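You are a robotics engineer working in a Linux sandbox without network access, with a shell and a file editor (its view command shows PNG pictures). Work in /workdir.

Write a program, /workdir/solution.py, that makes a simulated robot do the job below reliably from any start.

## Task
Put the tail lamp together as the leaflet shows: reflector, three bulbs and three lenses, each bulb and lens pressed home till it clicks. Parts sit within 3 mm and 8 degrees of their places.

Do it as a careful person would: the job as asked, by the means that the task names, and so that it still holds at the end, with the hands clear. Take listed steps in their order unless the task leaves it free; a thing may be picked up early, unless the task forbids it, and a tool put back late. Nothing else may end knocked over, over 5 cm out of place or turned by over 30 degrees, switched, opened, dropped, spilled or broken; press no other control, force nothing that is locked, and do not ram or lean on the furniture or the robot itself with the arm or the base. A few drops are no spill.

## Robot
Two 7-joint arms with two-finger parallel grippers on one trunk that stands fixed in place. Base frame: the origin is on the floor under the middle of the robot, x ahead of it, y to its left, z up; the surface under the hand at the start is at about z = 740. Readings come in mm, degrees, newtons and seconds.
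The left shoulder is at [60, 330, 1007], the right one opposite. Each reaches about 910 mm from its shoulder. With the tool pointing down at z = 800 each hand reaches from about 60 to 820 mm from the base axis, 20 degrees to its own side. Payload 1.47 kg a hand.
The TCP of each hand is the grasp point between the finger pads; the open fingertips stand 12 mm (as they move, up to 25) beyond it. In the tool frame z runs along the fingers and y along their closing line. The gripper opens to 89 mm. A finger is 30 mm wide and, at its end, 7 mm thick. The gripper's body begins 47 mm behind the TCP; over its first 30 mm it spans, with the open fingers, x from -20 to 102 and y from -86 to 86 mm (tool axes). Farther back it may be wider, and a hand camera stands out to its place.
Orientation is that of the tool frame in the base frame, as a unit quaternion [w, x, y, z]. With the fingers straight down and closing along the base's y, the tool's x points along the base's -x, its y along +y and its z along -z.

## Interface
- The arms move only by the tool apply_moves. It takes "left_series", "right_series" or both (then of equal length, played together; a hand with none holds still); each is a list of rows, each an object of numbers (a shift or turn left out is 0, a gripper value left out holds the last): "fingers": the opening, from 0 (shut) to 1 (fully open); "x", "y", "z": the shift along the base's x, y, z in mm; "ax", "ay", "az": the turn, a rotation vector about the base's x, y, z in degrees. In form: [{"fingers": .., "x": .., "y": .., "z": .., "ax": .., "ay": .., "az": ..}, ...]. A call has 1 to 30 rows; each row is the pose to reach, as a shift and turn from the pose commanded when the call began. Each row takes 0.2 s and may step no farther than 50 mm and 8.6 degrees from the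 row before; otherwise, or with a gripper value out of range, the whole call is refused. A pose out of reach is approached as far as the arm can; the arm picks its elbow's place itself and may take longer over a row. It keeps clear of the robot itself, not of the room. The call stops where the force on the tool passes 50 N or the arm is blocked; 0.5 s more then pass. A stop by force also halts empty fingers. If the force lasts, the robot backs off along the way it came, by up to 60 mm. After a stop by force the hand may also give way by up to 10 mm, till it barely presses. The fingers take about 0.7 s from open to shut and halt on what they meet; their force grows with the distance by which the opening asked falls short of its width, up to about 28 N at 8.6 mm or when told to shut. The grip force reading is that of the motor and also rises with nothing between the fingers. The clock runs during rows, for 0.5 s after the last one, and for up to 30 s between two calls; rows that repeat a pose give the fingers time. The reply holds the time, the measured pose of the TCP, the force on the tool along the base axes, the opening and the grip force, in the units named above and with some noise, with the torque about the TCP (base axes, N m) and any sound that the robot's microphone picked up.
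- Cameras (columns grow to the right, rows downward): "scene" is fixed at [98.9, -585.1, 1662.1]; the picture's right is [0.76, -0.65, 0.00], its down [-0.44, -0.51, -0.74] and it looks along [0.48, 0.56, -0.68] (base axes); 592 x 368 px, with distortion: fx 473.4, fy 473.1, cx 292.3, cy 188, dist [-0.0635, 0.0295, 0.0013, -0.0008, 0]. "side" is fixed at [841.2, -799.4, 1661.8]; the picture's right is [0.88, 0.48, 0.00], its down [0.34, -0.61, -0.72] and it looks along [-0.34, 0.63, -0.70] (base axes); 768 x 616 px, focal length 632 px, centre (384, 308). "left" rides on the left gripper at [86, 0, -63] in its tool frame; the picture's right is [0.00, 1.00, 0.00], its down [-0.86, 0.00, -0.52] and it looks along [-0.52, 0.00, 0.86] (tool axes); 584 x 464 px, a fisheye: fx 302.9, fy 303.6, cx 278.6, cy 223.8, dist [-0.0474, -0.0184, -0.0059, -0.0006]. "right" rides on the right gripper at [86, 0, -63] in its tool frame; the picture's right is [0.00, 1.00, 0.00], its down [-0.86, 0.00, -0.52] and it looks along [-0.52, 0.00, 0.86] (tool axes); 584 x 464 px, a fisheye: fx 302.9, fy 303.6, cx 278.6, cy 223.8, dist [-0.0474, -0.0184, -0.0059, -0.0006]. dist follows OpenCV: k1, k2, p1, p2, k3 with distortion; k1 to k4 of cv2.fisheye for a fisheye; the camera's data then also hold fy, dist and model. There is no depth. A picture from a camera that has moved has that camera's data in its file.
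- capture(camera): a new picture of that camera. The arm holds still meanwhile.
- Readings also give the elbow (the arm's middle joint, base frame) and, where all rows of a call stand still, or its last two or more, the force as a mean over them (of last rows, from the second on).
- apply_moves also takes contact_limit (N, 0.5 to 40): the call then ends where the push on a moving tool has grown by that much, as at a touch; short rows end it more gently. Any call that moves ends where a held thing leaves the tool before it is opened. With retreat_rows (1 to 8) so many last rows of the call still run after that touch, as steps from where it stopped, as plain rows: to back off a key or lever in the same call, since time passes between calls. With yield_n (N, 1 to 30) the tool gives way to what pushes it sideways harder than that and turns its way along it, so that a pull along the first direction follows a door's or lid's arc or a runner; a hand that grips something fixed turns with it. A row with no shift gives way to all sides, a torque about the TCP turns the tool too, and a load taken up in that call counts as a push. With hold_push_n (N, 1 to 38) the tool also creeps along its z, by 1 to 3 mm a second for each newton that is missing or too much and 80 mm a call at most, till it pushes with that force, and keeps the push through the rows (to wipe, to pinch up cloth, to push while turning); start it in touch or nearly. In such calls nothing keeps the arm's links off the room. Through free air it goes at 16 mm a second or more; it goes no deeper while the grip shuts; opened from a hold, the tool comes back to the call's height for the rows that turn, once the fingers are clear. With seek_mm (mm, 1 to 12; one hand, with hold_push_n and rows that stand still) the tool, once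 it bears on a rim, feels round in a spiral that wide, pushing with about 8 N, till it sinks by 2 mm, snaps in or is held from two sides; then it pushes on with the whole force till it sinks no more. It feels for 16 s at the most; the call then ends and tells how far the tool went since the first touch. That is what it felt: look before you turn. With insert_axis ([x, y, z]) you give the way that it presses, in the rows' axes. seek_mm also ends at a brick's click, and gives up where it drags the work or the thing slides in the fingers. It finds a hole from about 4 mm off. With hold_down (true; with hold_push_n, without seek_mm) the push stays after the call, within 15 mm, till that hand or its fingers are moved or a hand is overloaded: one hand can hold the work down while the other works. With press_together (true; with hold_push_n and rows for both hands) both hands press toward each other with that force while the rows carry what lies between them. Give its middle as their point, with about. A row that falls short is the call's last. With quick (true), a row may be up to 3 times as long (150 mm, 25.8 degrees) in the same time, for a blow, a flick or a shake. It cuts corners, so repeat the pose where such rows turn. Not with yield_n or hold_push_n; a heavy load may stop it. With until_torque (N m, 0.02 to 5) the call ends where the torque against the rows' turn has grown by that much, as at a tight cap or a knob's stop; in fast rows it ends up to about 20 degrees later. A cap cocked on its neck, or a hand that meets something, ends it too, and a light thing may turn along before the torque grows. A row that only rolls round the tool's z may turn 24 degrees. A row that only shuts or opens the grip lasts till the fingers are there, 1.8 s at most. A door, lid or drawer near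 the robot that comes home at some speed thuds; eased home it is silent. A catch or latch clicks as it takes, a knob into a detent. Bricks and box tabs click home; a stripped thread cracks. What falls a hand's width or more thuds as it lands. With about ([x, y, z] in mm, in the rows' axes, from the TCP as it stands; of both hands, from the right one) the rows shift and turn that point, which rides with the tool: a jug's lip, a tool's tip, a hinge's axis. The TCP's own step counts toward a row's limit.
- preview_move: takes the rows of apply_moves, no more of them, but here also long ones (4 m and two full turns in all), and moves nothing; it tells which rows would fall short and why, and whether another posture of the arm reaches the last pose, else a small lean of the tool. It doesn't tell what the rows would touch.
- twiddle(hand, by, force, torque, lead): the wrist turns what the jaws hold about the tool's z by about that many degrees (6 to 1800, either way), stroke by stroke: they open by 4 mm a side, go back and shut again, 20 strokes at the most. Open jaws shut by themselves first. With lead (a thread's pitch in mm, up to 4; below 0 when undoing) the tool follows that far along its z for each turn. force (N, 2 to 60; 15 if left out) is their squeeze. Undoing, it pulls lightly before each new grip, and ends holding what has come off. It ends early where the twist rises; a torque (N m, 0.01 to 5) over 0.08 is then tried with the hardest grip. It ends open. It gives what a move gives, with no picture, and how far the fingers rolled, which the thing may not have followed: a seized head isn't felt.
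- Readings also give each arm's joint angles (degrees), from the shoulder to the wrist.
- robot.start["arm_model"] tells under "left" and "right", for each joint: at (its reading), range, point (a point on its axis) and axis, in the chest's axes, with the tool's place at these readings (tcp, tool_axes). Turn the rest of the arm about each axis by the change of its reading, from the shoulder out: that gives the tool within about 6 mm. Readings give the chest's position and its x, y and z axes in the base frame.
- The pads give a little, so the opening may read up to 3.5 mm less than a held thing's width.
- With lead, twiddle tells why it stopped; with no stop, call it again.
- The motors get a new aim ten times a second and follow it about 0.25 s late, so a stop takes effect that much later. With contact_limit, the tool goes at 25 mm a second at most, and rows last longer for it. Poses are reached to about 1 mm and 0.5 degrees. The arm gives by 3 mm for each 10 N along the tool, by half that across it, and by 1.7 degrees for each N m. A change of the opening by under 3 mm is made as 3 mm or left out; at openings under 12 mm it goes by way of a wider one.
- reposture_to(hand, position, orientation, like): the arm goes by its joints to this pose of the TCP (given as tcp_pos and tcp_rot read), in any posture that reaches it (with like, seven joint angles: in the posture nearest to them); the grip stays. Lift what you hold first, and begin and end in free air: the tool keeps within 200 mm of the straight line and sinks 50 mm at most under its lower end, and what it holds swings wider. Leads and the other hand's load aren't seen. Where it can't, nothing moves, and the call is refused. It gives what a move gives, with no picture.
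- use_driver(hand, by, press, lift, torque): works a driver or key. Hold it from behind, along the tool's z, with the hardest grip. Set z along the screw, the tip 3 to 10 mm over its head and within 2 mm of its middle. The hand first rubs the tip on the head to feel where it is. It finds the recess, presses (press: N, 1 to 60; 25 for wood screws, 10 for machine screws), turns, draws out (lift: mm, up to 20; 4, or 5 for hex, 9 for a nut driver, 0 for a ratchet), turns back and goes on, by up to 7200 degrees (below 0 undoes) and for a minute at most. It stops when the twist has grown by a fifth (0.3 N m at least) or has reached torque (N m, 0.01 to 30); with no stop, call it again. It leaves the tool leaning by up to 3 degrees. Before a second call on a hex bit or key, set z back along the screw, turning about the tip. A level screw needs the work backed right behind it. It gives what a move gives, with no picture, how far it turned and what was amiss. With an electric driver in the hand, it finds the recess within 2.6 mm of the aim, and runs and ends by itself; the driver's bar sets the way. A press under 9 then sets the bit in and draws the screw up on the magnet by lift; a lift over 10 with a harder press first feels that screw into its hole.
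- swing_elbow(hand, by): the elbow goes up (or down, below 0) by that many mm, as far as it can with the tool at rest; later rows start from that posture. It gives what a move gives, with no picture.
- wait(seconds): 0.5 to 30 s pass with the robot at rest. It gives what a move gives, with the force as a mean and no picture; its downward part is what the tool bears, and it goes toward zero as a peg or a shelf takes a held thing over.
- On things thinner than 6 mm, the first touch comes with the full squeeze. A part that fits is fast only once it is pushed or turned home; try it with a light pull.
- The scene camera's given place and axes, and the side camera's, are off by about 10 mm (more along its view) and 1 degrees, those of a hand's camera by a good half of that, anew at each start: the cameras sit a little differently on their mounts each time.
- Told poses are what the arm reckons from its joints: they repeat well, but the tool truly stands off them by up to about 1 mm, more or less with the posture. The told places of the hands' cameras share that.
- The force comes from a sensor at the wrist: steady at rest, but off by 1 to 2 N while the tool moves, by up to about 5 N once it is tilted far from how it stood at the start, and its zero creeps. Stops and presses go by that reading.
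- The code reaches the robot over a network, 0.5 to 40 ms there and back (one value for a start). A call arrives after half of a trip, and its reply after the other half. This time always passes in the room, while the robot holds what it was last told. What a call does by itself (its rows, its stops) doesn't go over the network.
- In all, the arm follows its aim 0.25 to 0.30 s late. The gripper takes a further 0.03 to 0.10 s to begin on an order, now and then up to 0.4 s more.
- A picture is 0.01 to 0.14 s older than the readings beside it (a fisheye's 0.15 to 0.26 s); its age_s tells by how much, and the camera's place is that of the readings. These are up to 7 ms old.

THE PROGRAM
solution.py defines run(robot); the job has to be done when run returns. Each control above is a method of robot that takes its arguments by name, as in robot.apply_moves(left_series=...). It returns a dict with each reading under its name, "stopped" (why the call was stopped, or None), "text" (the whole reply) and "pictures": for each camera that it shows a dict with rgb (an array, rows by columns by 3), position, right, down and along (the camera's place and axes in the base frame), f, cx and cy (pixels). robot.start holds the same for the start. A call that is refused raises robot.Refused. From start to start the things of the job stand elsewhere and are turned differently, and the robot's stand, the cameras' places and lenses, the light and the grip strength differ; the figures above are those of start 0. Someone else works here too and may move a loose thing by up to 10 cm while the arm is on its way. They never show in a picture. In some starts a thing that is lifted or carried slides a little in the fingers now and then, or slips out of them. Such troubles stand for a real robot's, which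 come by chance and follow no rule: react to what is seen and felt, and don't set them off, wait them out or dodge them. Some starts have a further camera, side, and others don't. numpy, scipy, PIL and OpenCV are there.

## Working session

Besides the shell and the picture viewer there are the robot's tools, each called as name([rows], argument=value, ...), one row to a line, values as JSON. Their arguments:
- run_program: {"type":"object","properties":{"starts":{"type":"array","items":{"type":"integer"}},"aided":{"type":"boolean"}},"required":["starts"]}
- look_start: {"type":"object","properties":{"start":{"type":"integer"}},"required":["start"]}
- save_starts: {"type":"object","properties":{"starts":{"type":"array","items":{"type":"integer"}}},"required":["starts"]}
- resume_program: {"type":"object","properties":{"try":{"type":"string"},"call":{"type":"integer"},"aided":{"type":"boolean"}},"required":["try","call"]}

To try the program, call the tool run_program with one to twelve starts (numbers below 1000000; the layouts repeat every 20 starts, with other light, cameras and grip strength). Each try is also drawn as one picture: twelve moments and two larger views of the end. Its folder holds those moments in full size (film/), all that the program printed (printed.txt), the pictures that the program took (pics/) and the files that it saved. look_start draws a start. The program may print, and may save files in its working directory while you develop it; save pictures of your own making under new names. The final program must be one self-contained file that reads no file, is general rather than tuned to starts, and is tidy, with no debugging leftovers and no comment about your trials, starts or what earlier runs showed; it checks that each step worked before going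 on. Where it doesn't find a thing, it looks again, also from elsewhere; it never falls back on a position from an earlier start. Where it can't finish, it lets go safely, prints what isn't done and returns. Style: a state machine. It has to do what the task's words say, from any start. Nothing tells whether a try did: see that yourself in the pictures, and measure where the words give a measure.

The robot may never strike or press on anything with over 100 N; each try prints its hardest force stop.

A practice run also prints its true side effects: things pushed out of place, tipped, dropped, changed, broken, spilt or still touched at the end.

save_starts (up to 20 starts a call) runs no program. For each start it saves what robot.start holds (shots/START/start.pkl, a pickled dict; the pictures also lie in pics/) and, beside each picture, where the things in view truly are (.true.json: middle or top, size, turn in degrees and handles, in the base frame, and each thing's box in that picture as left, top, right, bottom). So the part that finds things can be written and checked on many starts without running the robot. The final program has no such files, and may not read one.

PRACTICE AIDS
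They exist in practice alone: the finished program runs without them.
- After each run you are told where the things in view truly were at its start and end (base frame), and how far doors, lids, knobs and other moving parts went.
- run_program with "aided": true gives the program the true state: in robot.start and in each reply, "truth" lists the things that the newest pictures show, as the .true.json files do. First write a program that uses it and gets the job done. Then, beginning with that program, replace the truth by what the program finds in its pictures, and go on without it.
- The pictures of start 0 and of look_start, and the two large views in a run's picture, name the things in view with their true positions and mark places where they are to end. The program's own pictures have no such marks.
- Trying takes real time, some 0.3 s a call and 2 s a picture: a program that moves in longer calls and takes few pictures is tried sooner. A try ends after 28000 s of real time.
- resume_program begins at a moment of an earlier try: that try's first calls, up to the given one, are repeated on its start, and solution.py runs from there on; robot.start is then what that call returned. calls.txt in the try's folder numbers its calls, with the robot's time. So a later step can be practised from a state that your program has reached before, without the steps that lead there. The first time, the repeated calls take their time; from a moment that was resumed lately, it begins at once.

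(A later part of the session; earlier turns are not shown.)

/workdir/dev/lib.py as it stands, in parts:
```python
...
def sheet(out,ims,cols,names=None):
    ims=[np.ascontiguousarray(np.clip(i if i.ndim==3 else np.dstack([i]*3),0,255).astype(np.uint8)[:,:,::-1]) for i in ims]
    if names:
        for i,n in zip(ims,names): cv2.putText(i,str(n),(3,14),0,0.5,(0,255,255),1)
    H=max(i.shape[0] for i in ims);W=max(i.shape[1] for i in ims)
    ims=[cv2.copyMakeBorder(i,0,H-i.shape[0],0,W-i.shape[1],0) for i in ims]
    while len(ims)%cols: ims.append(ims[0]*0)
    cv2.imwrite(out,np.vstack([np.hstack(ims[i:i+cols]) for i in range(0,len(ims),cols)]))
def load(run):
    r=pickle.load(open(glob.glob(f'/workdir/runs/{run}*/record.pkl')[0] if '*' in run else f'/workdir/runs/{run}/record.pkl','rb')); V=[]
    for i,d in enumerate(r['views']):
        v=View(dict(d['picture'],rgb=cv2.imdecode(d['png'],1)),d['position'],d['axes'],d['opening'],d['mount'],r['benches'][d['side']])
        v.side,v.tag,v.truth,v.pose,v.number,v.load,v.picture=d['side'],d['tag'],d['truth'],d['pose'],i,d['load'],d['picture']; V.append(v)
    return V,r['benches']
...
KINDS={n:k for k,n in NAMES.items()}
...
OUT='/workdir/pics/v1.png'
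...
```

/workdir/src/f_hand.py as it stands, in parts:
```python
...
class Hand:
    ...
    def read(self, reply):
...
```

run_program(starts=[4,5,6,7,8,9,10,11,12,13,14,15], aided=true)

```text
start 4: the program ran to its end; ended at 580 s after 424 calls; force stops 0; side effects: none; picture: runs/013_start4/film.png
truly, at the start (base frame, mm): reflector bowl middle [734.0, 260.0, 748.0], turned 88.0 degrees; stop lamp bulb middle [611.0, -21.0, 758.0], turned -151.0 degrees; tail lamp lens middle [585.0, 141.0, 765.0], turned -106.0 degrees; indicator bulb middle [541.0, 28.0, 755.0], turned 117.0 degrees; indicator bulb middle [533.0, -100.0, 755.0], turned 177.0 degrees; indicator lens middle [693.0, -208.0, 765.0], turned 126.0 degrees; indicator lens middle [662.0, -312.0, 765.0], turned 144.0 degrees; bulb holder middle [585.0, -170.0, 748.0], turned -90.0 degrees
truly, at the end (base frame, mm): stop lamp bulb middle [690.0, 0.0, 806.0], turned -91.0 degrees; tail lamp lens middle [690.0, 0.0, 805.0], turned -90.0 degrees; indicator bulb middle [690.0, 100.0, 803.0], turned 87.0 degrees; indicator bulb middle [690.0, -100.0, 803.0], turned 92.0 degrees; indicator lens middle [690.0, -100.0, 805.0], turned 122.0 degrees; indicator lens middle [690.0, 100.0, 805.0], turned 144.0 degrees; bulb holder middle [585.0, -170.0, 748.0], turned -90.0 degrees; bright drive sprocket middle [720.0, -565.0, 757.0], turned -90.0 degrees; sprocket board middle [720.0, -565.0, 747.0], turned -90.0 degrees
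reach: the indicator lens is no longer where it stood
calls 424 views 84 real 759

start 5: the program ran to its end; ended at 409 s after 224 calls; force stops 0; side effects: none; picture: runs/013_start5/film.png
truly, at the start (base frame, mm): reflector bowl middle [693.0, 270.0, 748.0], turned 151.0 degrees; stop lamp bulb middle [600.0, 8.0, 758.0], turned -51.0 degrees; tail lamp lens middle [606.0, 280.0, 765.0], turned 88.0 degrees; indicator bulb middle [797.0, -89.0, 755.0], turned -155.0 degrees; indicator bulb middle [740.0, -216.0, 755.0], turned 178.0 degrees; indicator lens middle [608.0, 64.0, 765.0], turned -86.0 degrees; indicator lens middle [679.0, -194.0, 765.0], turned -163.0 degrees; distance tube middle [660.0, -855.0, 762.0], turned -90.0 degrees; bright drive sprocket middle [720.0, -515.0, 757.0], turned -90.0 degrees; sprocket board middle [720.0, -515.0, 747.0], turned -90.0 degrees; bulb holder middle [585.0, -120.0, 748.0], turned -90.0 degrees
truly, at the end (base frame, mm): reflector bowl middle [691.0, 50.0, 794.0], turned 150.0 degrees; stop lamp bulb middle [572.0, 74.0, 749.0], turned 146.0 degrees; tail lamp lens middle [606.0, 280.0, 765.0], turned 88.0 degrees; indicator bulb middle [797.0, -89.0, 755.0], turned -155.0 degrees; indicator bulb middle [740.0, -216.0, 755.0], turned 178.0 degrees; indicator lens middle [608.0, 64.0, 765.0], turned -86.0 degrees; indicator lens middle [679.0, -194.0, 765.0], turned -163.0 degrees; bulb holder middle [585.0, -120.0, 748.0], turned -90.0 degrees; flange nut middle [865.0, -435.0, 746.0], turned -90.0 degrees; lamp leaflet middle [952.0, 50.0, 873.0], turned -98.0 degrees; bright drive sprocket middle [720.0, -515.0, 757.0], turned -90.0 degrees; sprocket board middle [720.0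, -515.0, 747.0], turned -90.0 degrees; flange nut middle [865.0, -493.0, 746.0], turned -90.0 degrees
inspect: the stop bulb is no longer where it stood
choose: the stop bulb isn't found
choose: the stop bulb isn't found
choose: the stop bulb isn't found
choose: the stop bulb isn't found
calls 224 views 62 real 577

start 6: the program ran to its end; ended at 520 s after 296 calls; force stops 0; side effects: none; picture: runs/013_start6/film.png
truly, at the start (base frame, mm): reflector bowl middle [592.0, 116.0, 748.0], turned -53.0 degrees; stop lamp bulb middle [660.0, -197.0, 758.0], turned 62.0 degrees; tail lamp lens middle [707.0, 308.0, 765.0], turned 59.0 degrees; indicator bulb middle [548.0, -16.0, 755.0], turned -109.0 degrees; indicator bulb middle [659.0, -153.0, 755.0], turned 20.0 degrees; indicator lens middle [730.0, -168.0, 765.0], turned 10.0 degrees; indicator lens middle [767.0, -45.0, 765.0], turned -28.0 degrees; bulb holder middle [585.0, -120.0, 748.0], turned -90.0 degrees
truly, at the end (base frame, mm): reflector bowl middle [690.0, 50.0, 794.0], turned -53.0 degrees; stop lamp bulb middle [690.0, 50.0, 806.0], turned 92.0 degrees; tail lamp lens middle [707.0, 308.0, 765.0], turned 59.0 degrees; indicator bulb middle [548.0, -16.0, 755.0], turned -109.0 degrees; indicator bulb middle [659.0, -153.0, 755.0], turned 20.0 degrees; indicator lens middle [730.0, -168.0, 765.0], turned 10.0 degrees; indicator lens middle [767.0, -45.0, 765.0], turned -28.0 degrees; bulb holder middle [585.0, -120.0, 748.0], turned -90.0 degrees; flange nut middle [865.0, -435.0, 746.0], turned -90.0 degrees; bright drive sprocket middle [720.0, -515.0, 757.0], turned -90.0 degrees; sprocket board middle [720.0, -515.0, 747.0], turned -90.0 degrees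; flange nut middle [865.0, -493.0, 746.0], turned -90.0 degrees; lamp leaflet middle [940.0, 132.0, 873.0], turned -82.0 degrees
inspect: it found no way there; nothing moved
inspect: it found no way there; nothing moved
inspect: it found no way there; nothing moved
inspect: it found no way there; nothing moved
inspect: it found no way there; nothing moved
calls 291 views 73 real 742

start 7: the program ran to its end; ended at 750 s after 483 calls; force stops 0; side effects: none; picture: runs/013_start7/film.png
truly, at the start (base frame, mm): reflector bowl middle [710.0, 292.0, 748.0], turned 18.0 degrees; stop lamp bulb middle [600.0, -285.0, 758.0], turned 5.0 degrees; tail lamp lens middle [607.0, 276.0, 765.0], turned -134.0 degrees; indicator bulb middle [586.0, -54.0, 755.0], turned -150.0 degrees; indicator bulb middle [633.0, -70.0, 755.0], turned -138.0 degrees; indicator lens middle [841.0, -273.0, 765.0], turned 44.0 degrees; indicator lens middle [607.0, 13.0, 765.0], turned 61.0 degrees; bulb holder middle [585.0, -170.0, 748.0], turned -90.0 degrees
truly, at the end (base frame, mm): reflector bowl middle [690.0, -1.0, 794.0], turned 18.0 degrees; stop lamp bulb middle [690.0, 0.0, 806.0], turned 91.0 degrees; tail lamp lens middle [607.0, 276.0, 765.0], turned -134.0 degrees; indicator bulb middle [690.0, 100.0, 803.0], turned -91.0 degrees; indicator bulb middle [633.0, -70.0, 755.0], turned -138.0 degrees; indicator lens middle [841.0, -273.0, 765.0], turned 44.0 degrees; indicator lens middle [607.0, 13.0, 765.0], turned 61.0 degrees; bulb holder middle [585.0, -170.0, 748.0], turned -90.0 degrees; lamp leaflet middle [897.0, 71.0, 873.0], turned -100.0 degrees
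reach: the fingers met something at the indicator bulb
reach: the fingers met something at the indicator bulb
reach: the fingers met something at the indicator bulb
reach: the fingers met something at the indicator bulb
reach: the fingers met something at the indicator bulb
calls 483 views 111 real 957

start 8: the program ran to its end; ended at 510 s after 380 calls; force stops 0; side effects: none; picture: runs/013_start8/film.png
truly, at the start (base frame, mm): reflector bowl middle [771.0, 274.0, 748.0], turned 161.0 degrees; stop lamp bulb middle [594.0, 65.0, 758.0], turned 132.0 degrees; tail lamp lens middle [664.0, 276.0, 765.0], turned 135.0 degrees; indicator bulb middle [764.0, -91.0, 755.0], turned -124.0 degrees; indicator bulb middle [750.0, -239.0, 755.0], turned 3.0 degrees; indicator lens middle [602.0, -263.0, 765.0], turned -15.0 degrees; indicator lens middle [721.0, -176.0, 765.0], turned 8.0 degrees; bulb holder middle [585.0, -120.0, 748.0], turned -90.0 degrees
truly, at the end (base frame, mm): reflector bowl middle [691.0, 50.0, 794.0], turned 161.0 degrees; stop lamp bulb middle [690.0, 50.0, 806.0], turned 90.0 degrees; tail lamp lens middle [690.0, 50.0, 805.0], turned 90.0 degrees; indicator bulb middle [690.0, 150.0, 803.0], turned -91.0 degrees; indicator bulb middle [690.0, -50.0, 803.0], turned 91.0 degrees; indicator lens middle [690.0, -50.0, 805.0], turned -15.0 degrees; indicator lens middle [690.0, 150.0, 805.0], turned 0.0 degrees; bulb holder middle [585.0, -120.0, 748.0], turned -90.0 degrees; bright drive sprocket middle [720.0, -515.0, 757.0], turned -90.0 degrees; sprocket board middle [720.0, -515.0, 747.0], turned -90.0 degrees
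calls 380 views 73 real 693

start 9: the program ran to its end; ended at 408 s after 218 calls; force stops 0; side effects: none; picture: runs/013_start9/film.png
truly, at the start (base frame, mm): reflector bowl middle [752.0, 344.0, 748.0], turned 158.0 degrees; stop lamp bulb middle [581.0, 325.0, 758.0], turned 171.0 degrees; tail lamp lens middle [609.0, 423.0, 765.0], turned 31.0 degrees; indicator bulb middle [567.0, 91.0, 755.0], turned 33.0 degrees; indicator bulb middle [653.0, -117.0, 755.0], turned -144.0 degrees; indicator lens middle [774.0, 226.0, 765.0], turned 149.0 degrees; indicator lens middle [584.0, 195.0, 765.0], turned -84.0 degrees; bulb holder middle [585.0, -70.0, 748.0], turned -90.0 degrees
truly, at the end (base frame, mm): reflector bowl middle [690.0, 99.0, 794.0], turned 158.0 degrees; stop lamp bulb middle [616.0, 233.0, 750.0], turned -156.0 degrees; tail lamp lens middle [609.0, 423.0, 765.0], turned 31.0 degrees; indicator bulb middle [567.0, 91.0, 755.0], turned 33.0 degrees; indicator bulb middle [653.0, -117.0, 755.0], turned -144.0 degrees; indicator lens middle [774.0, 226.0, 765.0], turned 149.0 degrees; indicator lens middle [584.0, 195.0, 765.0], turned -84.0 degrees; bulb holder middle [585.0, -70.0, 748.0], turned -90.0 degrees; flange nut middle [865.0, -385.0, 746.0], turned -90.0 degrees; bright drive sprocket middle [720.0, -465.0, 757.0], turned -90.0 degrees; sprocket board middle [720.0, -465.0, 747.0], turned -90.0 degrees; flange nut middle [865.0, -443.0, 746.0], turned -90.0 degrees
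inspect: the stop bulb is no longer where it stood
choose: the stop bulb isn't found
choose: the stop bulb isn't found
choose: the stop bulb isn't found
choose: the stop bulb isn't found
calls 218 views 62 real 594

start 10: the program ran to its end; ended at 700 s after 466 calls; force stops 0; side effects: none; picture: runs/013_start10/film.png
truly, at the start (base frame, mm): reflector bowl middle [635.0, 297.0, 748.0], turned -14.0 degrees; stop lamp bulb middle [524.0, -218.0, 758.0], turned -163.0 degrees; tail lamp lens middle [579.0, 123.0, 765.0], turned -161.0 degrees; indicator bulb middle [701.0, 233.0, 755.0], turned 112.0 degrees; indicator bulb middle [746.0, -188.0, 755.0], turned 39.0 degrees; indicator lens middle [778.0, -20.0, 765.0], turned 106.0 degrees; indicator lens middle [686.0, -166.0, 765.0], turned 17.0 degrees; distance tube middle [660.0, -855.0, 762.0], turned -90.0 degrees; bright drive sprocket middle [720.0, -515.0, 757.0], turned -90.0 degrees; sprocket board middle [720.0, -515.0, 747.0], turned -90.0 degrees
truly, at the end (base frame, mm): reflector bowl middle [691.0, 50.0, 794.0], turned -13.0 degrees; stop lamp bulb middle [690.0, 50.0, 806.0], turned -89.0 degrees; tail lamp lens middle [690.0, 50.0, 805.0], turned -90.0 degrees; indicator bulb middle [690.0, 150.0, 803.0], turned 92.0 degrees; indicator bulb middle [690.0, -50.0, 803.0], turned 88.0 degrees; indicator lens middle [778.0, -20.0, 765.0], turned 106.0 degrees; indicator lens middle [690.0, -50.0, 805.0], turned 17.0 degrees; bulb holder middle [585.0, -120.0, 748.0], turned -90.0 degrees; flange nut middle [865.0, -435.0, 746.0], turned -90.0 degrees; bright drive sprocket middle [720.0, -515.0, 757.0], turned -90.0 degrees; sprocket board middle [720.0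, -515.0, 747.0], turned -90.0 degrees; flange nut middle [865.0, -493.0, 746.0], turned -90.0 degrees; lamp leaflet middle [958.0, 90.0, 873.0], turned -100.0 degrees
approach: no hand can bring the indicator lens to its place
approach: no hand can bring the indicator lens to its place
approach: no hand can bring the indicator lens to its place
approach: no hand can bring the indicator lens to its place
approach: no hand can bring the indicator lens to its place
calls 466 views 103 real 857

start 11: the program ran to its end; ended at 514 s after 385 calls; force stops 0; side effects: none; picture: runs/013_start11/film.png
truly, at the start (base frame, mm): reflector bowl middle [601.0, 270.0, 748.0], turned 99.0 degrees; stop lamp bulb middle [566.0, 102.0, 758.0], turned 139.0 degrees; tail lamp lens middle [706.0, 259.0, 765.0], turned -109.0 degrees; indicator bulb middle [591.0, -241.0, 755.0], turned -94.0 degrees; indicator bulb middle [590.0, 58.0, 755.0], turned -159.0 degrees; indicator lens middle [689.0, -160.0, 765.0], turned -18.0 degrees; indicator lens middle [778.0, 80.0, 765.0], turned 79.0 degrees; bulb holder middle [585.0, -120.0, 748.0], turned -90.0 degrees
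truly, at the end (base frame, mm): reflector bowl middle [690.0, 50.0, 794.0], turned 99.0 degrees; stop lamp bulb middle [690.0, 50.0, 806.0], turned 89.0 degrees; tail lamp lens middle [690.0, 50.0, 805.0], turned -90.0 degrees; indicator bulb middle [690.0, -50.0, 803.0], turned -89.0 degrees; indicator bulb middle [690.0, 150.0, 803.0], turned -87.0 degrees; indicator lens middle [690.0, -50.0, 805.0], turned -18.0 degrees; indicator lens middle [690.0, 150.0, 805.0], turned 78.0 degrees; bulb holder middle [585.0, -120.0, 748.0], turned -90.0 degrees; bright drive sprocket middle [720.0, -515.0, 757.0], turned -90.0 degrees; sprocket board middle [720.0, -515.0, 747.0], turned -90.0 degrees
calls 385 views 73 real 665

start 12: the program ran to its end; ended at 570 s after 425 calls; force stops 0; side effects: tl bulb0 is still touched; picture: runs/013_start12/film.png
truly, at the start (base frame, mm): reflector bowl middle [724.0, 262.0, 748.0], turned -11.0 degrees; stop lamp bulb middle [692.0, -170.0, 758.0], turned 32.0 degrees; tail lamp lens middle [580.0, 276.0, 765.0], turned -130.0 degrees; indicator bulb middle [594.0, -247.0, 755.0], turned -79.0 degrees; indicator bulb middle [618.0, 144.0, 755.0], turned 107.0 degrees; indicator lens middle [576.0, 56.0, 765.0], turned -101.0 degrees; indicator lens middle [763.0, -131.0, 765.0], turned 55.0 degrees; bright drive sprocket middle [720.0, -515.0, 757.0], turned -90.0 degrees; sprocket board middle [720.0, -515.0, 747.0], turned -90.0 degrees; distance tube middle [660.0, -855.0, 762.0], turned -90.0 degrees
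truly, at the end (base frame, mm): reflector bowl middle [690.0, 49.0, 794.0], turned -15.0 degrees; stop lamp bulb middle [690.0, 50.0, 806.0], turned 88.0 degrees; tail lamp lens middle [580.0, 276.0, 765.0], turned -130.0 degrees; indicator bulb middle [692.0, -51.0, 815.0], turned -65.0 degrees; indicator bulb middle [690.0, 150.0, 803.0], turned 89.0 degrees; indicator lens middle [576.0, 56.0, 765.0], turned -101.0 degrees; indicator lens middle [763.0, -131.0, 765.0], turned 55.0 degrees; bulb holder middle [585.0, -120.0, 748.0], turned -90.0 degrees; lamp leaflet middle [971.0, 90.0, 873.0], turned -92.0 degrees; flange nut middle [865.0, -435.0, 746.0], turned -90.0 degrees
reach: the reflector is no longer where it stood
seat: the indicator bulb doesn't go in
calls 425 views 65 real 756

start 13: the program ran to its end; ended at 518 s after 316 calls; force stops 0; side effects: none; picture: runs/013_start13/film.png
truly, at the start (base frame, mm): reflector bowl middle [410.0, 648.0, 748.0], turned 112.0 degrees; stop lamp bulb middle [562.0, 527.0, 758.0], turned -38.0 degrees; tail lamp lens middle [374.0, 450.0, 765.0], turned 121.0 degrees; indicator bulb middle [450.0, 358.0, 755.0], turned -89.0 degrees; indicator bulb middle [656.0, 167.0, 755.0], turned -135.0 degrees; indicator lens middle [655.0, 459.0, 765.0], turned -42.0 degrees; indicator lens middle [751.0, 293.0, 765.0], turned 27.0 degrees; bulb holder middle [569.0, 258.0, 748.0], turned -45.0 degrees
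truly, at the end (base frame, mm): reflector bowl middle [524.0, 453.0, 794.0], turned 112.0 degrees; stop lamp bulb middle [523.0, 453.0, 806.0], turned -44.0 degrees; tail lamp lens middle [374.0, 450.0, 765.0], turned 121.0 degrees; indicator bulb middle [452.0, 523.0, 803.0], turned -44.0 degrees; indicator bulb middle [656.0, 167.0, 755.0], turned -135.0 degrees; indicator lens middle [655.0, 459.0, 765.0], turned -42.0 degrees; indicator lens middle [751.0, 293.0, 765.0], turned 27.0 degrees; bulb holder middle [569.0, 258.0, 748.0], turned -45.0 degrees; bright drive sprocket middle [944.0, 74.0, 757.0], turned -45.0 degrees; sprocket board middle [944.0, 74.0, 747.0], turned -45.0 degrees; flange nut middle [990.0, 234.0, 746.0], turned -45.0 degrees; flange nut middle [1031.0, 193.0, 746.0], turned -45.0 degrees; flange nut middle [1072.0, 152.0, 746.0], turned -45.0 degrees; lamp leaflet middle [734.0, 596.0, 873.0], turned -47.0 degrees
inspect: it found no way there; nothing moved
inspect: it found no way there; nothing moved
inspect: it found no way there; nothing moved
inspect: it found no way there; nothing moved
inspect: it found no way there; nothing moved
calls 311 views 79 real 758

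start 14: the program ran to its end; ended at 567 s after 407 calls; force stops 0; side effects: none; picture: runs/013_start14/film.png
truly, at the start (base frame, mm): reflector bowl middle [608.0, 41.0, 748.0], turned -115.0 degrees; stop lamp bulb middle [603.0, 272.0, 758.0], turned 70.0 degrees; tail lamp lens middle [585.0, 140.0, 765.0], turned 139.0 degrees; indicator bulb middle [700.0, -232.0, 755.0], turned -89.0 degrees; indicator bulb middle [665.0, -158.0, 755.0], turned 93.0 degrees; indicator lens middle [759.0, -154.0, 765.0], turned -112.0 degrees; indicator lens middle [780.0, 48.0, 765.0], turned 157.0 degrees; distance tube middle [660.0, -855.0, 762.0], turned -90.0 degrees; bright drive sprocket middle [720.0, -515.0, 757.0], turned -90.0 degrees; sprocket board middle [720.0, -515.0, 747.0], turned -90.0 degrees
truly, at the end (base frame, mm): reflector bowl middle [690.0, 49.0, 794.0], turned -115.0 degrees; stop lamp bulb middle [690.0, 50.0, 806.0], turned 89.0 degrees; tail lamp lens middle [690.0, 50.0, 805.0], turned 90.0 degrees; indicator bulb middle [690.0, -50.0, 803.0], turned -87.0 degrees; indicator bulb middle [690.0, 150.0, 803.0], turned 93.0 degrees; indicator lens middle [690.0, -50.0, 805.0], turned -107.0 degrees; indicator lens middle [690.0, 150.0, 805.0], turned 157.0 degrees; bulb holder middle [585.0, -120.0, 748.0], turned -90.0 degrees; bright drive sprocket middle [720.0, -515.0, 757.0], turned -90.0 degrees; sprocket board middle [720.0, -515.0, 747.0], turned -90.0 degrees
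approach: the indicator lens is no longer where it stood
calls 407 views 83 real 762

start 15: the program ran to its end; ended at 519 s after 305 calls; force stops 0; side effects: none; picture: runs/013_start15/film.png
truly, at the start (base frame, mm): reflector bowl middle [576.0, 300.0, 748.0], turned -1.0 degrees; stop lamp bulb middle [766.0, -26.0, 758.0], turned -64.0 degrees; tail lamp lens middle [591.0, 90.0, 765.0], turned -84.0 degrees; indicator bulb middle [523.0, -290.0, 755.0], turned 162.0 degrees; indicator bulb middle [540.0, -36.0, 755.0], turned -100.0 degrees; indicator lens middle [744.0, -167.0, 765.0], turned 24.0 degrees; indicator lens middle [759.0, -261.0, 765.0], turned -40.0 degrees; bulb holder middle [585.0, -170.0, 748.0], turned -90.0 degrees
truly, at the end (base frame, mm): reflector bowl middle [690.0, 0.0, 794.0], turned 0.0 degrees; stop lamp bulb middle [690.0, 0.0, 806.0], turned -89.0 degrees; tail lamp lens middle [591.0, 90.0, 765.0], turned -84.0 degrees; indicator bulb middle [523.0, -290.0, 755.0], turned 162.0 degrees; indicator bulb middle [540.0, -36.0, 755.0], turned -100.0 degrees; indicator lens middle [744.0, -167.0, 765.0], turned 24.0 degrees; indicator lens middle [759.0, -261.0, 765.0], turned -40.0 degrees; bulb holder middle [585.0, -170.0, 748.0], turned -90.0 degrees; lamp leaflet middle [962.0, 9.0, 873.0], turned -101.0 degrees
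inspect: it found no way there; nothing moved
inspect: it found no way there; nothing moved
inspect: it found no way there; nothing moved
inspect: it found no way there; nothing moved
inspect: it found no way there; nothing moved
calls 300 views 76 real 699
```

```bash
cd /workdir; for s in 4 5 6 7 8 9 10 11 12 13 14 15; do echo == $s; grep -E '# (blade|slide|touch|pressed)' runs/013_start$s/log.txt | cut -c6- | sed -E 's/ +/ /g; s/\[ ?0\. 0\. /[/; s/pressed //; s/indicator/ind/' | awk '{printf "%s; ", $0} /True|False/{print ""}' | cut -c1-330; echo; done
```

```text
== 4
slide [0.03] 0.45; touch (0, 0) 0 0.1 [0.3 0.01 0.1 ]; reflector False [ 0.5 -0.9 3.3] 0.2 [-0.16 0.3 0.2 ]; 
blade 32.0 3.38 3.0; slide [0.73] 0.94; touch (0, 0) 0 7.2 [ 0.06 -0.22 7.2 ]; stop bulb True [-0.8 -0.1 14.7] 0.21 [0.28 0.19 0.21]; 
blade 123.0 6.21 6.0; slide [0.13] 1.0; touch (0, 0) 0 7.3 [-0.1 0.26 7.3 ]; ind bulb True [-0.8 -0.1 15.9] -0.1 [ 0.13 0.06 -0.1 ]; 
blade 174.0 4.79 -3.0; slide [-0.45] 0.96; touch (0, 0) 0 1.3 [ 0.58 -0.13 1.3 ]; ind bulb True [-1.2 -0.2 15.2] -0.09 [ 0.66 -0.07 -0.09]; 
slide [-0.61] 0.62; touch (0, 0) 0 1.0 [-0.11 -0. 1. ]; tail lens True [ 1.1 -1.4 22.2] -0.39 [ 0.23 0.13 -0.39]; 
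slide [-1.63] 0.66; touch (0, 0) 0 4.6 [0.35 0.43 4.6 ]; ind lens True [-0.3 0.8 19.9] -0.2 [ 0.89 1.94 -0.2 ]; 
slide [1.4] 0.77; touch (0, 0) 0 1.5 [ 0.26 -0.13 1.5 ]; ind lens True [ 0.2 0.2 19.2] 0.25 [0.65 0.52 0.25]; 

== 5
slide [0.21] 0.5; touch (0, 0) 0 9.4 [-0.09 0.03 9.4 ]; reflector False [0.1 0. 5.1] 0.1 [-0.27 -0.15 0.1 ]; 

== 6
slide [0.09] 0.59; touch (0, 0) 0 -0.2 [ 0.26 -0.09 -0.2 ]; reflector False [-0.8 0.3 3.2] -0.2 [ 0.36 -0.19 -0.2 ]; 
blade 59.0 4.52 -3.0; slide [-0.09] 1.0; touch (0, 0) 0 6.8 [-0.11 0.27 6.8 ]; stop bulb True [ 0.1 0.1 16.8] -0.56 [ 0.35 0.05 -0.56]; 

== 7
slide [-0.36] 0.52; touch (0, 0) 0 -0.0 [ 0.12 -0.5 -0. ]; reflector False [-1.3 0.8 4.3] -0.1 [ 0.28 -0.59 -0.1 ]; 
blade 3.0 3.68 -2.0; slide [0.48] 0.84; touch (0, 0) 0 7.1 [0.37 0. 7.1 ]; stop bulb True [ 0. -0.4 13.6] 0.21 [0.55 0.12 0.21]; 
blade 31.0 5.59 1.0; slide [0.04] 1.0; touch (0, 0) 0 1.0 [-0.29 -0.09 1. ]; ind bulb True [-0.3 0.4 15. ] -0.0 [-0.27 -0.13 -0. ]; 
blade 43.0 2.97 1.0; blade 43.0 3.04 1.0; blade 43.0 3.5 1.0; blade 47.0 3.29 5.0; blade 47.0 2.95 5.0; 

== 8
slide [-0.06] 0.56; touch (0, 0) 0 9.1 [0.1 0.08 9.1 ]; reflector False [-2. 1.1 4.5] 0.1 [ 0.06 -0.03 0.1 ]; 
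blade 133.0 6.72 1.0; slide [0.31] 1.0; touch (0, 0) 0 1.3 [ 0.32 -0.1 1.3 ]; stop bulb True [-1.1 0.9 16.3] 0.0 [0.2 0.14 0. ]; 
blade 1.0 6.62 -2.0; slide [0.59] 0.73; touch (0, 0) 0 1.1 [ 0.17 -0.09 1.1 ]; ind bulb True [-1.6 -0.5 15.8] 0.13 [0.27 0.17 0.13]; 
blade 57.0 3.38 1.0; slide [-0.66] 0.68; touch (0, 0) 0 1.31 [0.56 0.29 1.31]; ind bulb True [-0.5 -0.1 14.7] 0.17 [0.77 0.06 0.17]; 
slide [-0.55] 0.47; touch (0, 0) 0 4.4 [0.54 0.38 4.4 ]; tail lens True [ 2.9 -1.1 20. ] -0.1 [ 0.37 0.31 -0.1 ]; 
slide [-0.23] 0.81; touch (0, 0) 0 1.4 [0.34 0.43 1.4 ]; ind lens True [-0.2 -0.1 18.4] -0.19 [ 0.68 0.86 -0.19]; 
slide [-0.03] 0.65; touch (0, 0) 0 4.02 [0.94 0.86 4.02]; ind lens True [-0.9 -0.5 18.1] -0.02 [ 1.57 1.89 -0.02]; 

== 9
slide [0.01] 0.6; touch (0, 0) 0 -0.0 [ 0.14 -0.25 -0. ]; reflector False [-0.4 0.1 3.1] -0.1 [ 0.62 -0.39 -0.1 ]; 

== 10
slide [0.45] 0.43; touch (0, 0) 0 0.1 [-0.25 0.19 0.1 ]; reflector False [-2.2 0.8 4.5] -0.0 [-0.04 0.07 -0. ]; 
blade 16.0 3.94 -1.0; slide [0.73] 0.91; touch (0, 0) 0 1.1 [-0.33 0.16 1.1 ]; stop bulb True [-0.3 0. 15.5] -0.07 [-0.17 -0.41 -0.07]; 
blade 110.0 7.65 -2.0; slide [0.29] 1.0; touch (0, 0) 0 6.9 [ 0.13 -0.33 6.9 ]; ind bulb True [-1.2 1. 14.4] -0.49 [-0.08 0.02 -0.49]; 
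blade 40.0 6.81 1.0; slide [0.76] 0.86; touch (0, 0) 0 5.2 [ 1.08 -0.2 5.2 ]; ind bulb True [-0.6 -0.4 16.3] 0.01 [1. 0.18 0.01]; 
slide [-0.5] 0.48; touch (0, 0) 0 1.6 [0.12 0.04 1.6 ]; tail lens True [ 0.3 0.2 20.6] -0.1 [ 0.25 0.17 -0.1 ]; 
slide [-0.05] 0.74; touch (0, 0) 0 3.5 [0.59 0.08 3.5 ]; ind lens True [ 0.1 0.3 18.1] -0.08 [ 1.29 0.48 -0.08]; 

== 11
slide [-0.42] 0.59; touch (0, 0) 0 -0.1 [ 0.41 0.62 -0.1 ]; reflector False [-1.1 0.1 4. ] -0.1 [ 0.91 0.42 -0.1 ]; 
blade 140.0 3.14 1.0; slide [0.44] 0.97; touch (0, 0) 0 1.4 [ 0.3 -0.08 1.4 ]; stop bulb True [-1.3 0.4 16.3] 0.3 [0.12 0.28 0.3 ]; 
blade 17.0 5.65 -4.0; slide [0.08] 0.92; touch (0, 0) 0 6.7 [-0.27 0.11 6.7 ]; ind bulb True [ 1.1 0.2 12.9] -0.29 [ 0.03 -0.01 -0.29]; 
blade 85.0 4.33 -1.0; slide [-0.22] 0.93; touch (0, 0) 0 0.8 [-0.03 -0.13 0.8 ]; ind bulb True [-0.3 -0.5 15.5] -0.39 [-0.41 0.18 -0.39]; 
slide [-0.56] 0.52; touch (0, 0) 0 1.3 [0.12 0.19 1.3 ]; tail lens True [ 0.8 0.2 22.6] -0.29 [ 0.24 0.41 -0.29]; 
slide [-0.06] 0.71; touch (0, 0) 0 1.3 [ 0.43 -0.05 1.3 ]; ind lens True [-0.9 -0.1 17.9] -0.19 [ 0.46 0.37 -0.19]; 
slide [1.05] 0.82; touch (0, 0) 0 4.3 [ 0.1 -0.13 4.3 ]; ind lens True [-0.7 0.3 19. ] 0.04 [-0.11 -0.08 0.04]; 

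== 12
slide [-0.06] 0.53; touch (0, 0) 0 -0.3 [ 0.71 0.21 -0.3 ]; reflector False [-0.6 0.4 3.1] -0.3 [ 0.81 0.11 -0.3 ]; 
blade 34.0 5.13 2.0; slide [0.9] 0.88; touch (0, 0) 0 3.6 [0.37 0.09 3.6 ]; stop bulb True [-1. -1.3 17. ] 0.03 [0.69 0.17 0.03]; 
blade 107.0 6.32 0.0; slide [0.21] 1.0; touch (0, 0) 0 1.2 [-0.13 0.34 1.2 ]; ind bulb True [-2.1 1.7 16.5] -0.1 [-0.21 0.74 -0.1 ]; 
blade 101.0 4.35 0.0; slide [-0.04] 0.88; touch (0, 0) 0 8.5 [-0.14 -0.21 8.5 ]; touch (1.5, 0) 0 8.4 [2.34 0.59 8.4 ]; touch (-1.5, 0) 0 8.4 [-1.55 -0.11 8.4 ]; touch (0, 1.5) 0 8.4 [-0.19 1.55 8.4 ]; touch (0, -1.5) 0 8.5 [-0.35 -1.42 8.5 ]; touch (3, 0) 0 8.4 [3.12 0.03 8.4 ]; touch (-3, 0) 0 8.3 [-2.91 -0.26 8.3 ]; touch (0,

== 13
slide [0.14] 0.47; touch (0, 0) 0 -0.2 [-0.08 0.08 -0.2 ]; reflector False [-1.4 -0.6 4.3] -0.2 [ 0.12 0.08 -0.2 ]; 
blade 142.0 4.86 0.0; slide [0.18] 0.97; touch (0, 0) 0 1.4 [-0.08 0.17 1.4 ]; stop bulb True [-2.2 -0.6 15. ] 0.1 [ 0.22 -0.17 0.1 ]; 
blade 90.0 4.94 -1.0; slide [0.37] 0.93; touch (0, 0) 0 0.9 [0.26 0.16 0.9 ]; ind bulb True [-2.9 -1.3 15.9] -0.4 [ 0.22 0.4 -0.4 ]; 

== 14
slide [-0.9] 0.43; touch (0, 0) 0 -0.2 [ 0.44 0.1 -0.2 ]; reflector False [-0.6 0.3 3.3] -0.2 [ 0.54 0.1 -0.2 ]; 
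blade 71.0 7.35 1.0; slide [-0.14] 0.97; touch (0, 0) 0 1.2 [-0. -0.08 1.2 ]; stop bulb True [-1.6 0.6 16. ] -0.09 [ 0.07 0.26 -0.09]; 
blade 88.0 5.05 -3.0; slide [-0.18] 0.89; touch (0, 0) 0 1.2 [-0.11 -0.61 1.2 ]; ind bulb True [-0.4 -0.7 17.5] 0.01 [ 0.34 -0.68 0.01]; 
blade 91.0 6.14 -2.0; slide [0.04] 0.87; touch (0, 0) 0 1.7 [-0.32 -0.15 1.7 ]; ind bulb True [-0.6 -0.1 14.9] -0.15 [ 0.14 0.31 -0.15]; 
slide [-11.25] 0.65; touch (0, 0) 0 2.25 [0.31 0.96 2.25]; tail lens True [ 1.3 -1. 18.7] -1.35 [ 0.26 0.71 -1.35]; 
slide [0.07] 0.4; touch (0, 0) 0 1.49 [ 0.26 -0.05 1.49]; ind lens True [-0.5 0.3 20.1] -0.16 [ 0.72 0.69 -0.16]; 
slide [1.51] 0.82; touch (0, 0) 0 1.1 [-0.05 0.29 1.1 ]; ind lens True [ 0. -0.4 17.7] -0.27 [-0.04 0.14 -0.27]; 

== 15
slide [0.06] 0.95; touch (0, 0) 0 -0.0 [ 0.25 -0.17 -0. ]; reflector False [ 0.4 -0.3 3.5] 0.0 [ 0.41 -0.21 0. ]; 
blade 115.0 3.67 -1.0; slide [-0.55] 0.65; touch (0, 0) 0 6.1 [ 0.87 -0.28 6.1 ]; stop bulb True [-1. -0.9 15.1] 0.24 [1.23 0.13 0.24]; 
```

```bash
cd /workdir && for s in 5 9; do echo == $s; grep -B14 -A3 -m1 -E '# low .* 0\.[012][0-9]*$' runs/013_start$s/log.txt | cut -c1-165; done; echo == 7; grep -B6 -m2 'stopped in row' <(grep -E 'reach|sight' runs/013_start7/log.txt) | cut -c1-250; for s in 6 13 15; do echo == $s;  grep -B4 -m1 recover runs/013_start$s/log.txt | cut -c1-165; done
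```

```text
== 5
91 137.7 nudge/lean/seat l [689.3  49.3 815.7] F [0.5 0.  4.7] M [ 0.1   0.05 -0.01] w 43.5 j [  25   51    0   68   -5   58 -130] 
   # leaned 0.1
   # pressed reflector False [0.1 0.  5.1] 0.1 [-0.27 -0.15  0.1 ]
92 138.7 relax/press l [689.5  49.2 816.2] F [ 0.1 -0.1 -0.6] M [0.02 0.   0.01] w 43.5 j [  25   51    0   68   -5   58 -130] 
93 139.6 open_to/release l [689.5  49.2 816.3] F [ 0.1 -0.1 -0.3] M [ 0.03 -0.01  0.01] w 55.5 j [  25   51    0   68   -5   58 -130] 
94 142.0 rise/release l [689.8  49.3 886.2] F [-0.2  0.  -0.3] M [ 0.03 -0.04  0.01] w 55.5 j [  25   46    1   64   -6   66 -130] 
95 143.1 open_to/release l [689.8  49.3 886.2] F [-0.2  0.   0. ] M [ 0.02 -0.04  0.  ] w 88.8 j [  25   46    1   64   -6   66 -130] 
96 144.1 view/check l [689.8  49.4 886.2] F [-0.1 -0.1 -0.1] M [ 0.04 -0.03  0.  ] w 88.8 j [  25   46    1   64   -6   66 -130] 
97 capture 24
   # check [ 0.35 -0.25  0.  ] 0.89
98 148.1 swing_to/travel/inspect l [576.8  -2.7 838.4] F [0.1 0.  0. ] M [ 0.01 -0.01  0.02] w 88.8 j [ 42  30   0 106 -60  43 -69] 
99 149.2 travel/inspect l [577.2  -3.2 798.2] F [-0.2 -0.2 -0.3] M [ 0.05 -0.06  0.02] w 88.8 j [ 42  34  -1 105 -63  41 -64] 
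100 150.3 view/inspect l [577.2  -3.2 798.5] F [-0.3 -0.1 -0.1] M [ 0.03 -0.06 -0.01] w 88.8 j [ 42  34  -1 105 -63  41 -64] 
101 capture 25
   # low [-0.06 -0.18  0.  ] 0.16
102 152.0 rise/recover l [577.3  -2.8 869.2] F [ 0.3 -0.3 -0.2] M [0.05 0.   0.03] w 88.8 j [ 41  26   2 106 -57  45 -73] 
103 152.7 open_to/recover l [577.4  -2.8 869.1] F [ 0.3 -0.3 -0.2] M [0.04 0.01 0.03] w 88.8 j [ 41  26   2 106 -57  45 -73] 
104 158.2 swing_to/travel/look_like/look_round/survey l [678.2 323.6 912. ] F [-0.2 -0.2 -0.1] M [ 0.05 -0.04  0.  ] w 88.8 j [ 2 32 -1 82  1 66 96] 
== 9
   # touch (0, 0) 0 -0.0 [ 0.14 -0.25 -0.  ]
85 136.7 nudge/lean/press l [689.7  99.2 815.2] F [-0.4  0.   2.4] M [ 0.   -0.01  0.  ] w 43.6 j [  22   46   -1   75   -4   55 -127] 
   # pressed reflector False [-0.4  0.1  3.1] -0.1 [ 0.62 -0.39 -0.1 ]
86 137.7 relax/press l [689.7  99.1 815.3] F [ 0.3 -0.2  0.4] M [0.03 0.02 0.  ] w 43.6 j [  22   47   -1   75   -4   55 -127] 
87 138.7 open_to/release l [689.7  99.2 815.2] F [ 0.  -0.2 -0.1] M [ 0.02 -0.01  0.  ] w 55.6 j [  22   47   -1   75   -4   55 -127] 
88 140.3 rise/release l [690.   99.3 885.7] F [-0.1 -0.4 -0.4] M [ 0.06 -0.02  0.  ] w 55.6 j [  22   42    0   71   -4   64 -127] 
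89 141.5 open_to/release l [690.2  99.3 884.7] F [-0.2 -0.6 -0.1] M [ 0.08 -0.03  0.01] w 88.8 j [  22   42    0   71   -4   64 -127] 
90 142.5 view/check l [690.2  99.3 884.8] F [-0.3 -0.5 -0.1] M [ 0.07 -0.05  0.  ] w 88.8 j [  22   42    0   71   -4   64 -127] 
91 capture 24
   # check [ 0.53 -0.52  0.  ] 0.98
92 146.5 swing_to/travel/inspect l [581.5 327.5 829.6] F [-0.7  0.3 -0.6] M [ 0.   -0.11 -0.05] w 88.8 j [  8  17   0 124 -49  38 -72] 
93 147.9 travel/inspect l [582.1 327.4 769.3] F [-0.3 -0.5 -0.4] M [ 0.08 -0.06 -0.01] w 88.8 j [  9  25  -3 123 -56  32 -64] 
94 148.9 view/inspect l [582.  327.4 769.5] F [-0.5 -0.3 -0.3] M [ 0.05 -0.08 -0.02] w 88.8 j [  9  25  -2 123 -56  32 -64] 
95 capture 25
   # low [-1.07 -1.    0.  ] 0.23
96 150.8 rise/recover l [581.6 327.3 869.1] F [-0.2 -0.4 -0.2] M [ 0.06 -0.03  0.  ] w 88.8 j [  7  12   1 124 -45  42 -78] 
97 151.6 open_to/recover l [581.6 327.2 868.8] F [-0.3 -0.5  0. ] M [ 0.05 -0.04 -0.01] w 88.8 j [  7  12   1 124 -45  42 -78] 
98 157.0 swing_to/travel/look_like/look_round/survey l [677.6 373.9 911.9] F [-0.1 -0.3 -0.3] M [ 0.05 -0.02  0.  ] w 88.8 j [-2 32 -3 82  2 66 91] 
== 7
== 6
165 237.7 view/inspect r [547.6 -15.  776.4] F [ 0.4  0.3 -0.5] M [-0.07  0.04 -0.02] w 88.8 j [ 42  64   2  53 -26  96 -35] 
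166 capture 36
   # low [-0.63 -1.29  0.  ] 0.88
167 239.0 travel/inspect r [548.1 -14.7 816.6] F [ 0.7  0.7 -0.1] M [-0.09  0.09 -0.05] w 88.8 j [ 43  60   2  52 -26  99 -37] 
168 240.4 rise/recover r [548.2 -14.3 870.8] F [ 0.8  0.5 -0.5] M [-0.09  0.09 -0.05] w 88.8 j [ 43  58   1  48 -26 105 -40] 
== 13
173 231.7 open_to/release l [453.1 524.1 893.3] F [-0.3 -0.3 -0.2] M [ 0.02 -0.04  0.  ] w 88.8 j [-25   0  -1 130   0  50 -70] 
174 232.7 view/check l [453.1 524.1 893.3] F [-0.2 -0.2 -0.2] M [ 0.02 -0.02  0.  ] w 88.8 j [-25   0  -1 130   0  50 -70] 
175 capture 38
   # check [0.28 0.72 0.  ] 0.94
176 235.6 rise/recover l [453.2 524.3 903.3] F [-0.3 -0.5 -0.1] M [ 0.06 -0.04  0.  ] w 88.8 j [-25  -1  -1 130   0  52 -70] 
== 15
154 217.3 view/inspect r [539.3 -35.1 777.4] F [-0.1 -2.2  0.5] M [ 0.28 -0.01 -0.01] w 88.7 j [ 44  52   0  76 -31  82 -40] 
155 capture 35
   # low [-0.38  0.81  0.  ] 0.78
156 218.8 travel/inspect r [538.9 -35.2 837.1] F [ 0.  -1.7 -0.1] M [ 0.17  0.01 -0.01] w 88.7 j [ 44  46   0  75 -30  87 -42] 
157 219.9 rise/recover r [538.6 -35.2 869.5] F [-0.3 -2.2  0.1] M [ 0.25 -0.03  0.01] w 88.7 j [ 44  44   0  74 -30  90 -44] 
```

```bash
cd /workdir/dev && cat > t23.py <<'E'
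from lib import *
# changes of the truth through a run
for run in sys.argv[1:]:
    V,B=load(run); known=[]
    for v in V:
        for t in v.truth or []:
            if t['name'] not in KINDS: continue
            key=(t['name'],tuple(t['centre']),t['tilt'])
            if not any(k[0]==key[0] and np.linalg.norm(np.subtract(k[1],key[1]))<3 and abs(k[2]-key[2])<4 for k in known):
                known.append(key)
                if v.number>18 and not v.load and not 'check' in v.tag: print(run,v.number,v.tag[:22],v.position,t['name'],t['centre'],t['yaw'],t['tilt'])
E
python3 t23.py $(cd ../runs; ls -d 013*); python3 - <<'E'
exec(open('lib.py').read())
ims=[]
for run,idx in(('013_start5',(25,26,30)),('013_start9',(25,26,27))):
    V,B=load(run); ims+=[cv2.resize(V[i].rgb,None,fx=.8,fy=.8) for i in idx]
sheet(OUT,ims,3)
E
```

```text
013_start12 20 sight_part/reach/run/r [724.6 262.  787.7] reflector bowl [706.0, 351.0, 748.0] -15.0 0
013_start14 38 inspect/run/run/<modul [ 701.8 -230.6  771.6] indicator lens [790.0, -64.0, 765.0] -114.0 0
013_start4 62 sight_part/reach/run/r [ 692.8 -206.9  820.9] indicator lens [656.0, -252.0, 765.0] 122.0 0
013_start5 25 inspect/run/run/<modul [577.2  -3.2 798.5] stop lamp bulb [572.0, 74.0, 749.0] 146.0 87
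013_start9 25 inspect/run/run/<modul [582.  327.4 769.5] stop lamp bulb [616.0, 233.0, 750.0] -156.0 93
```

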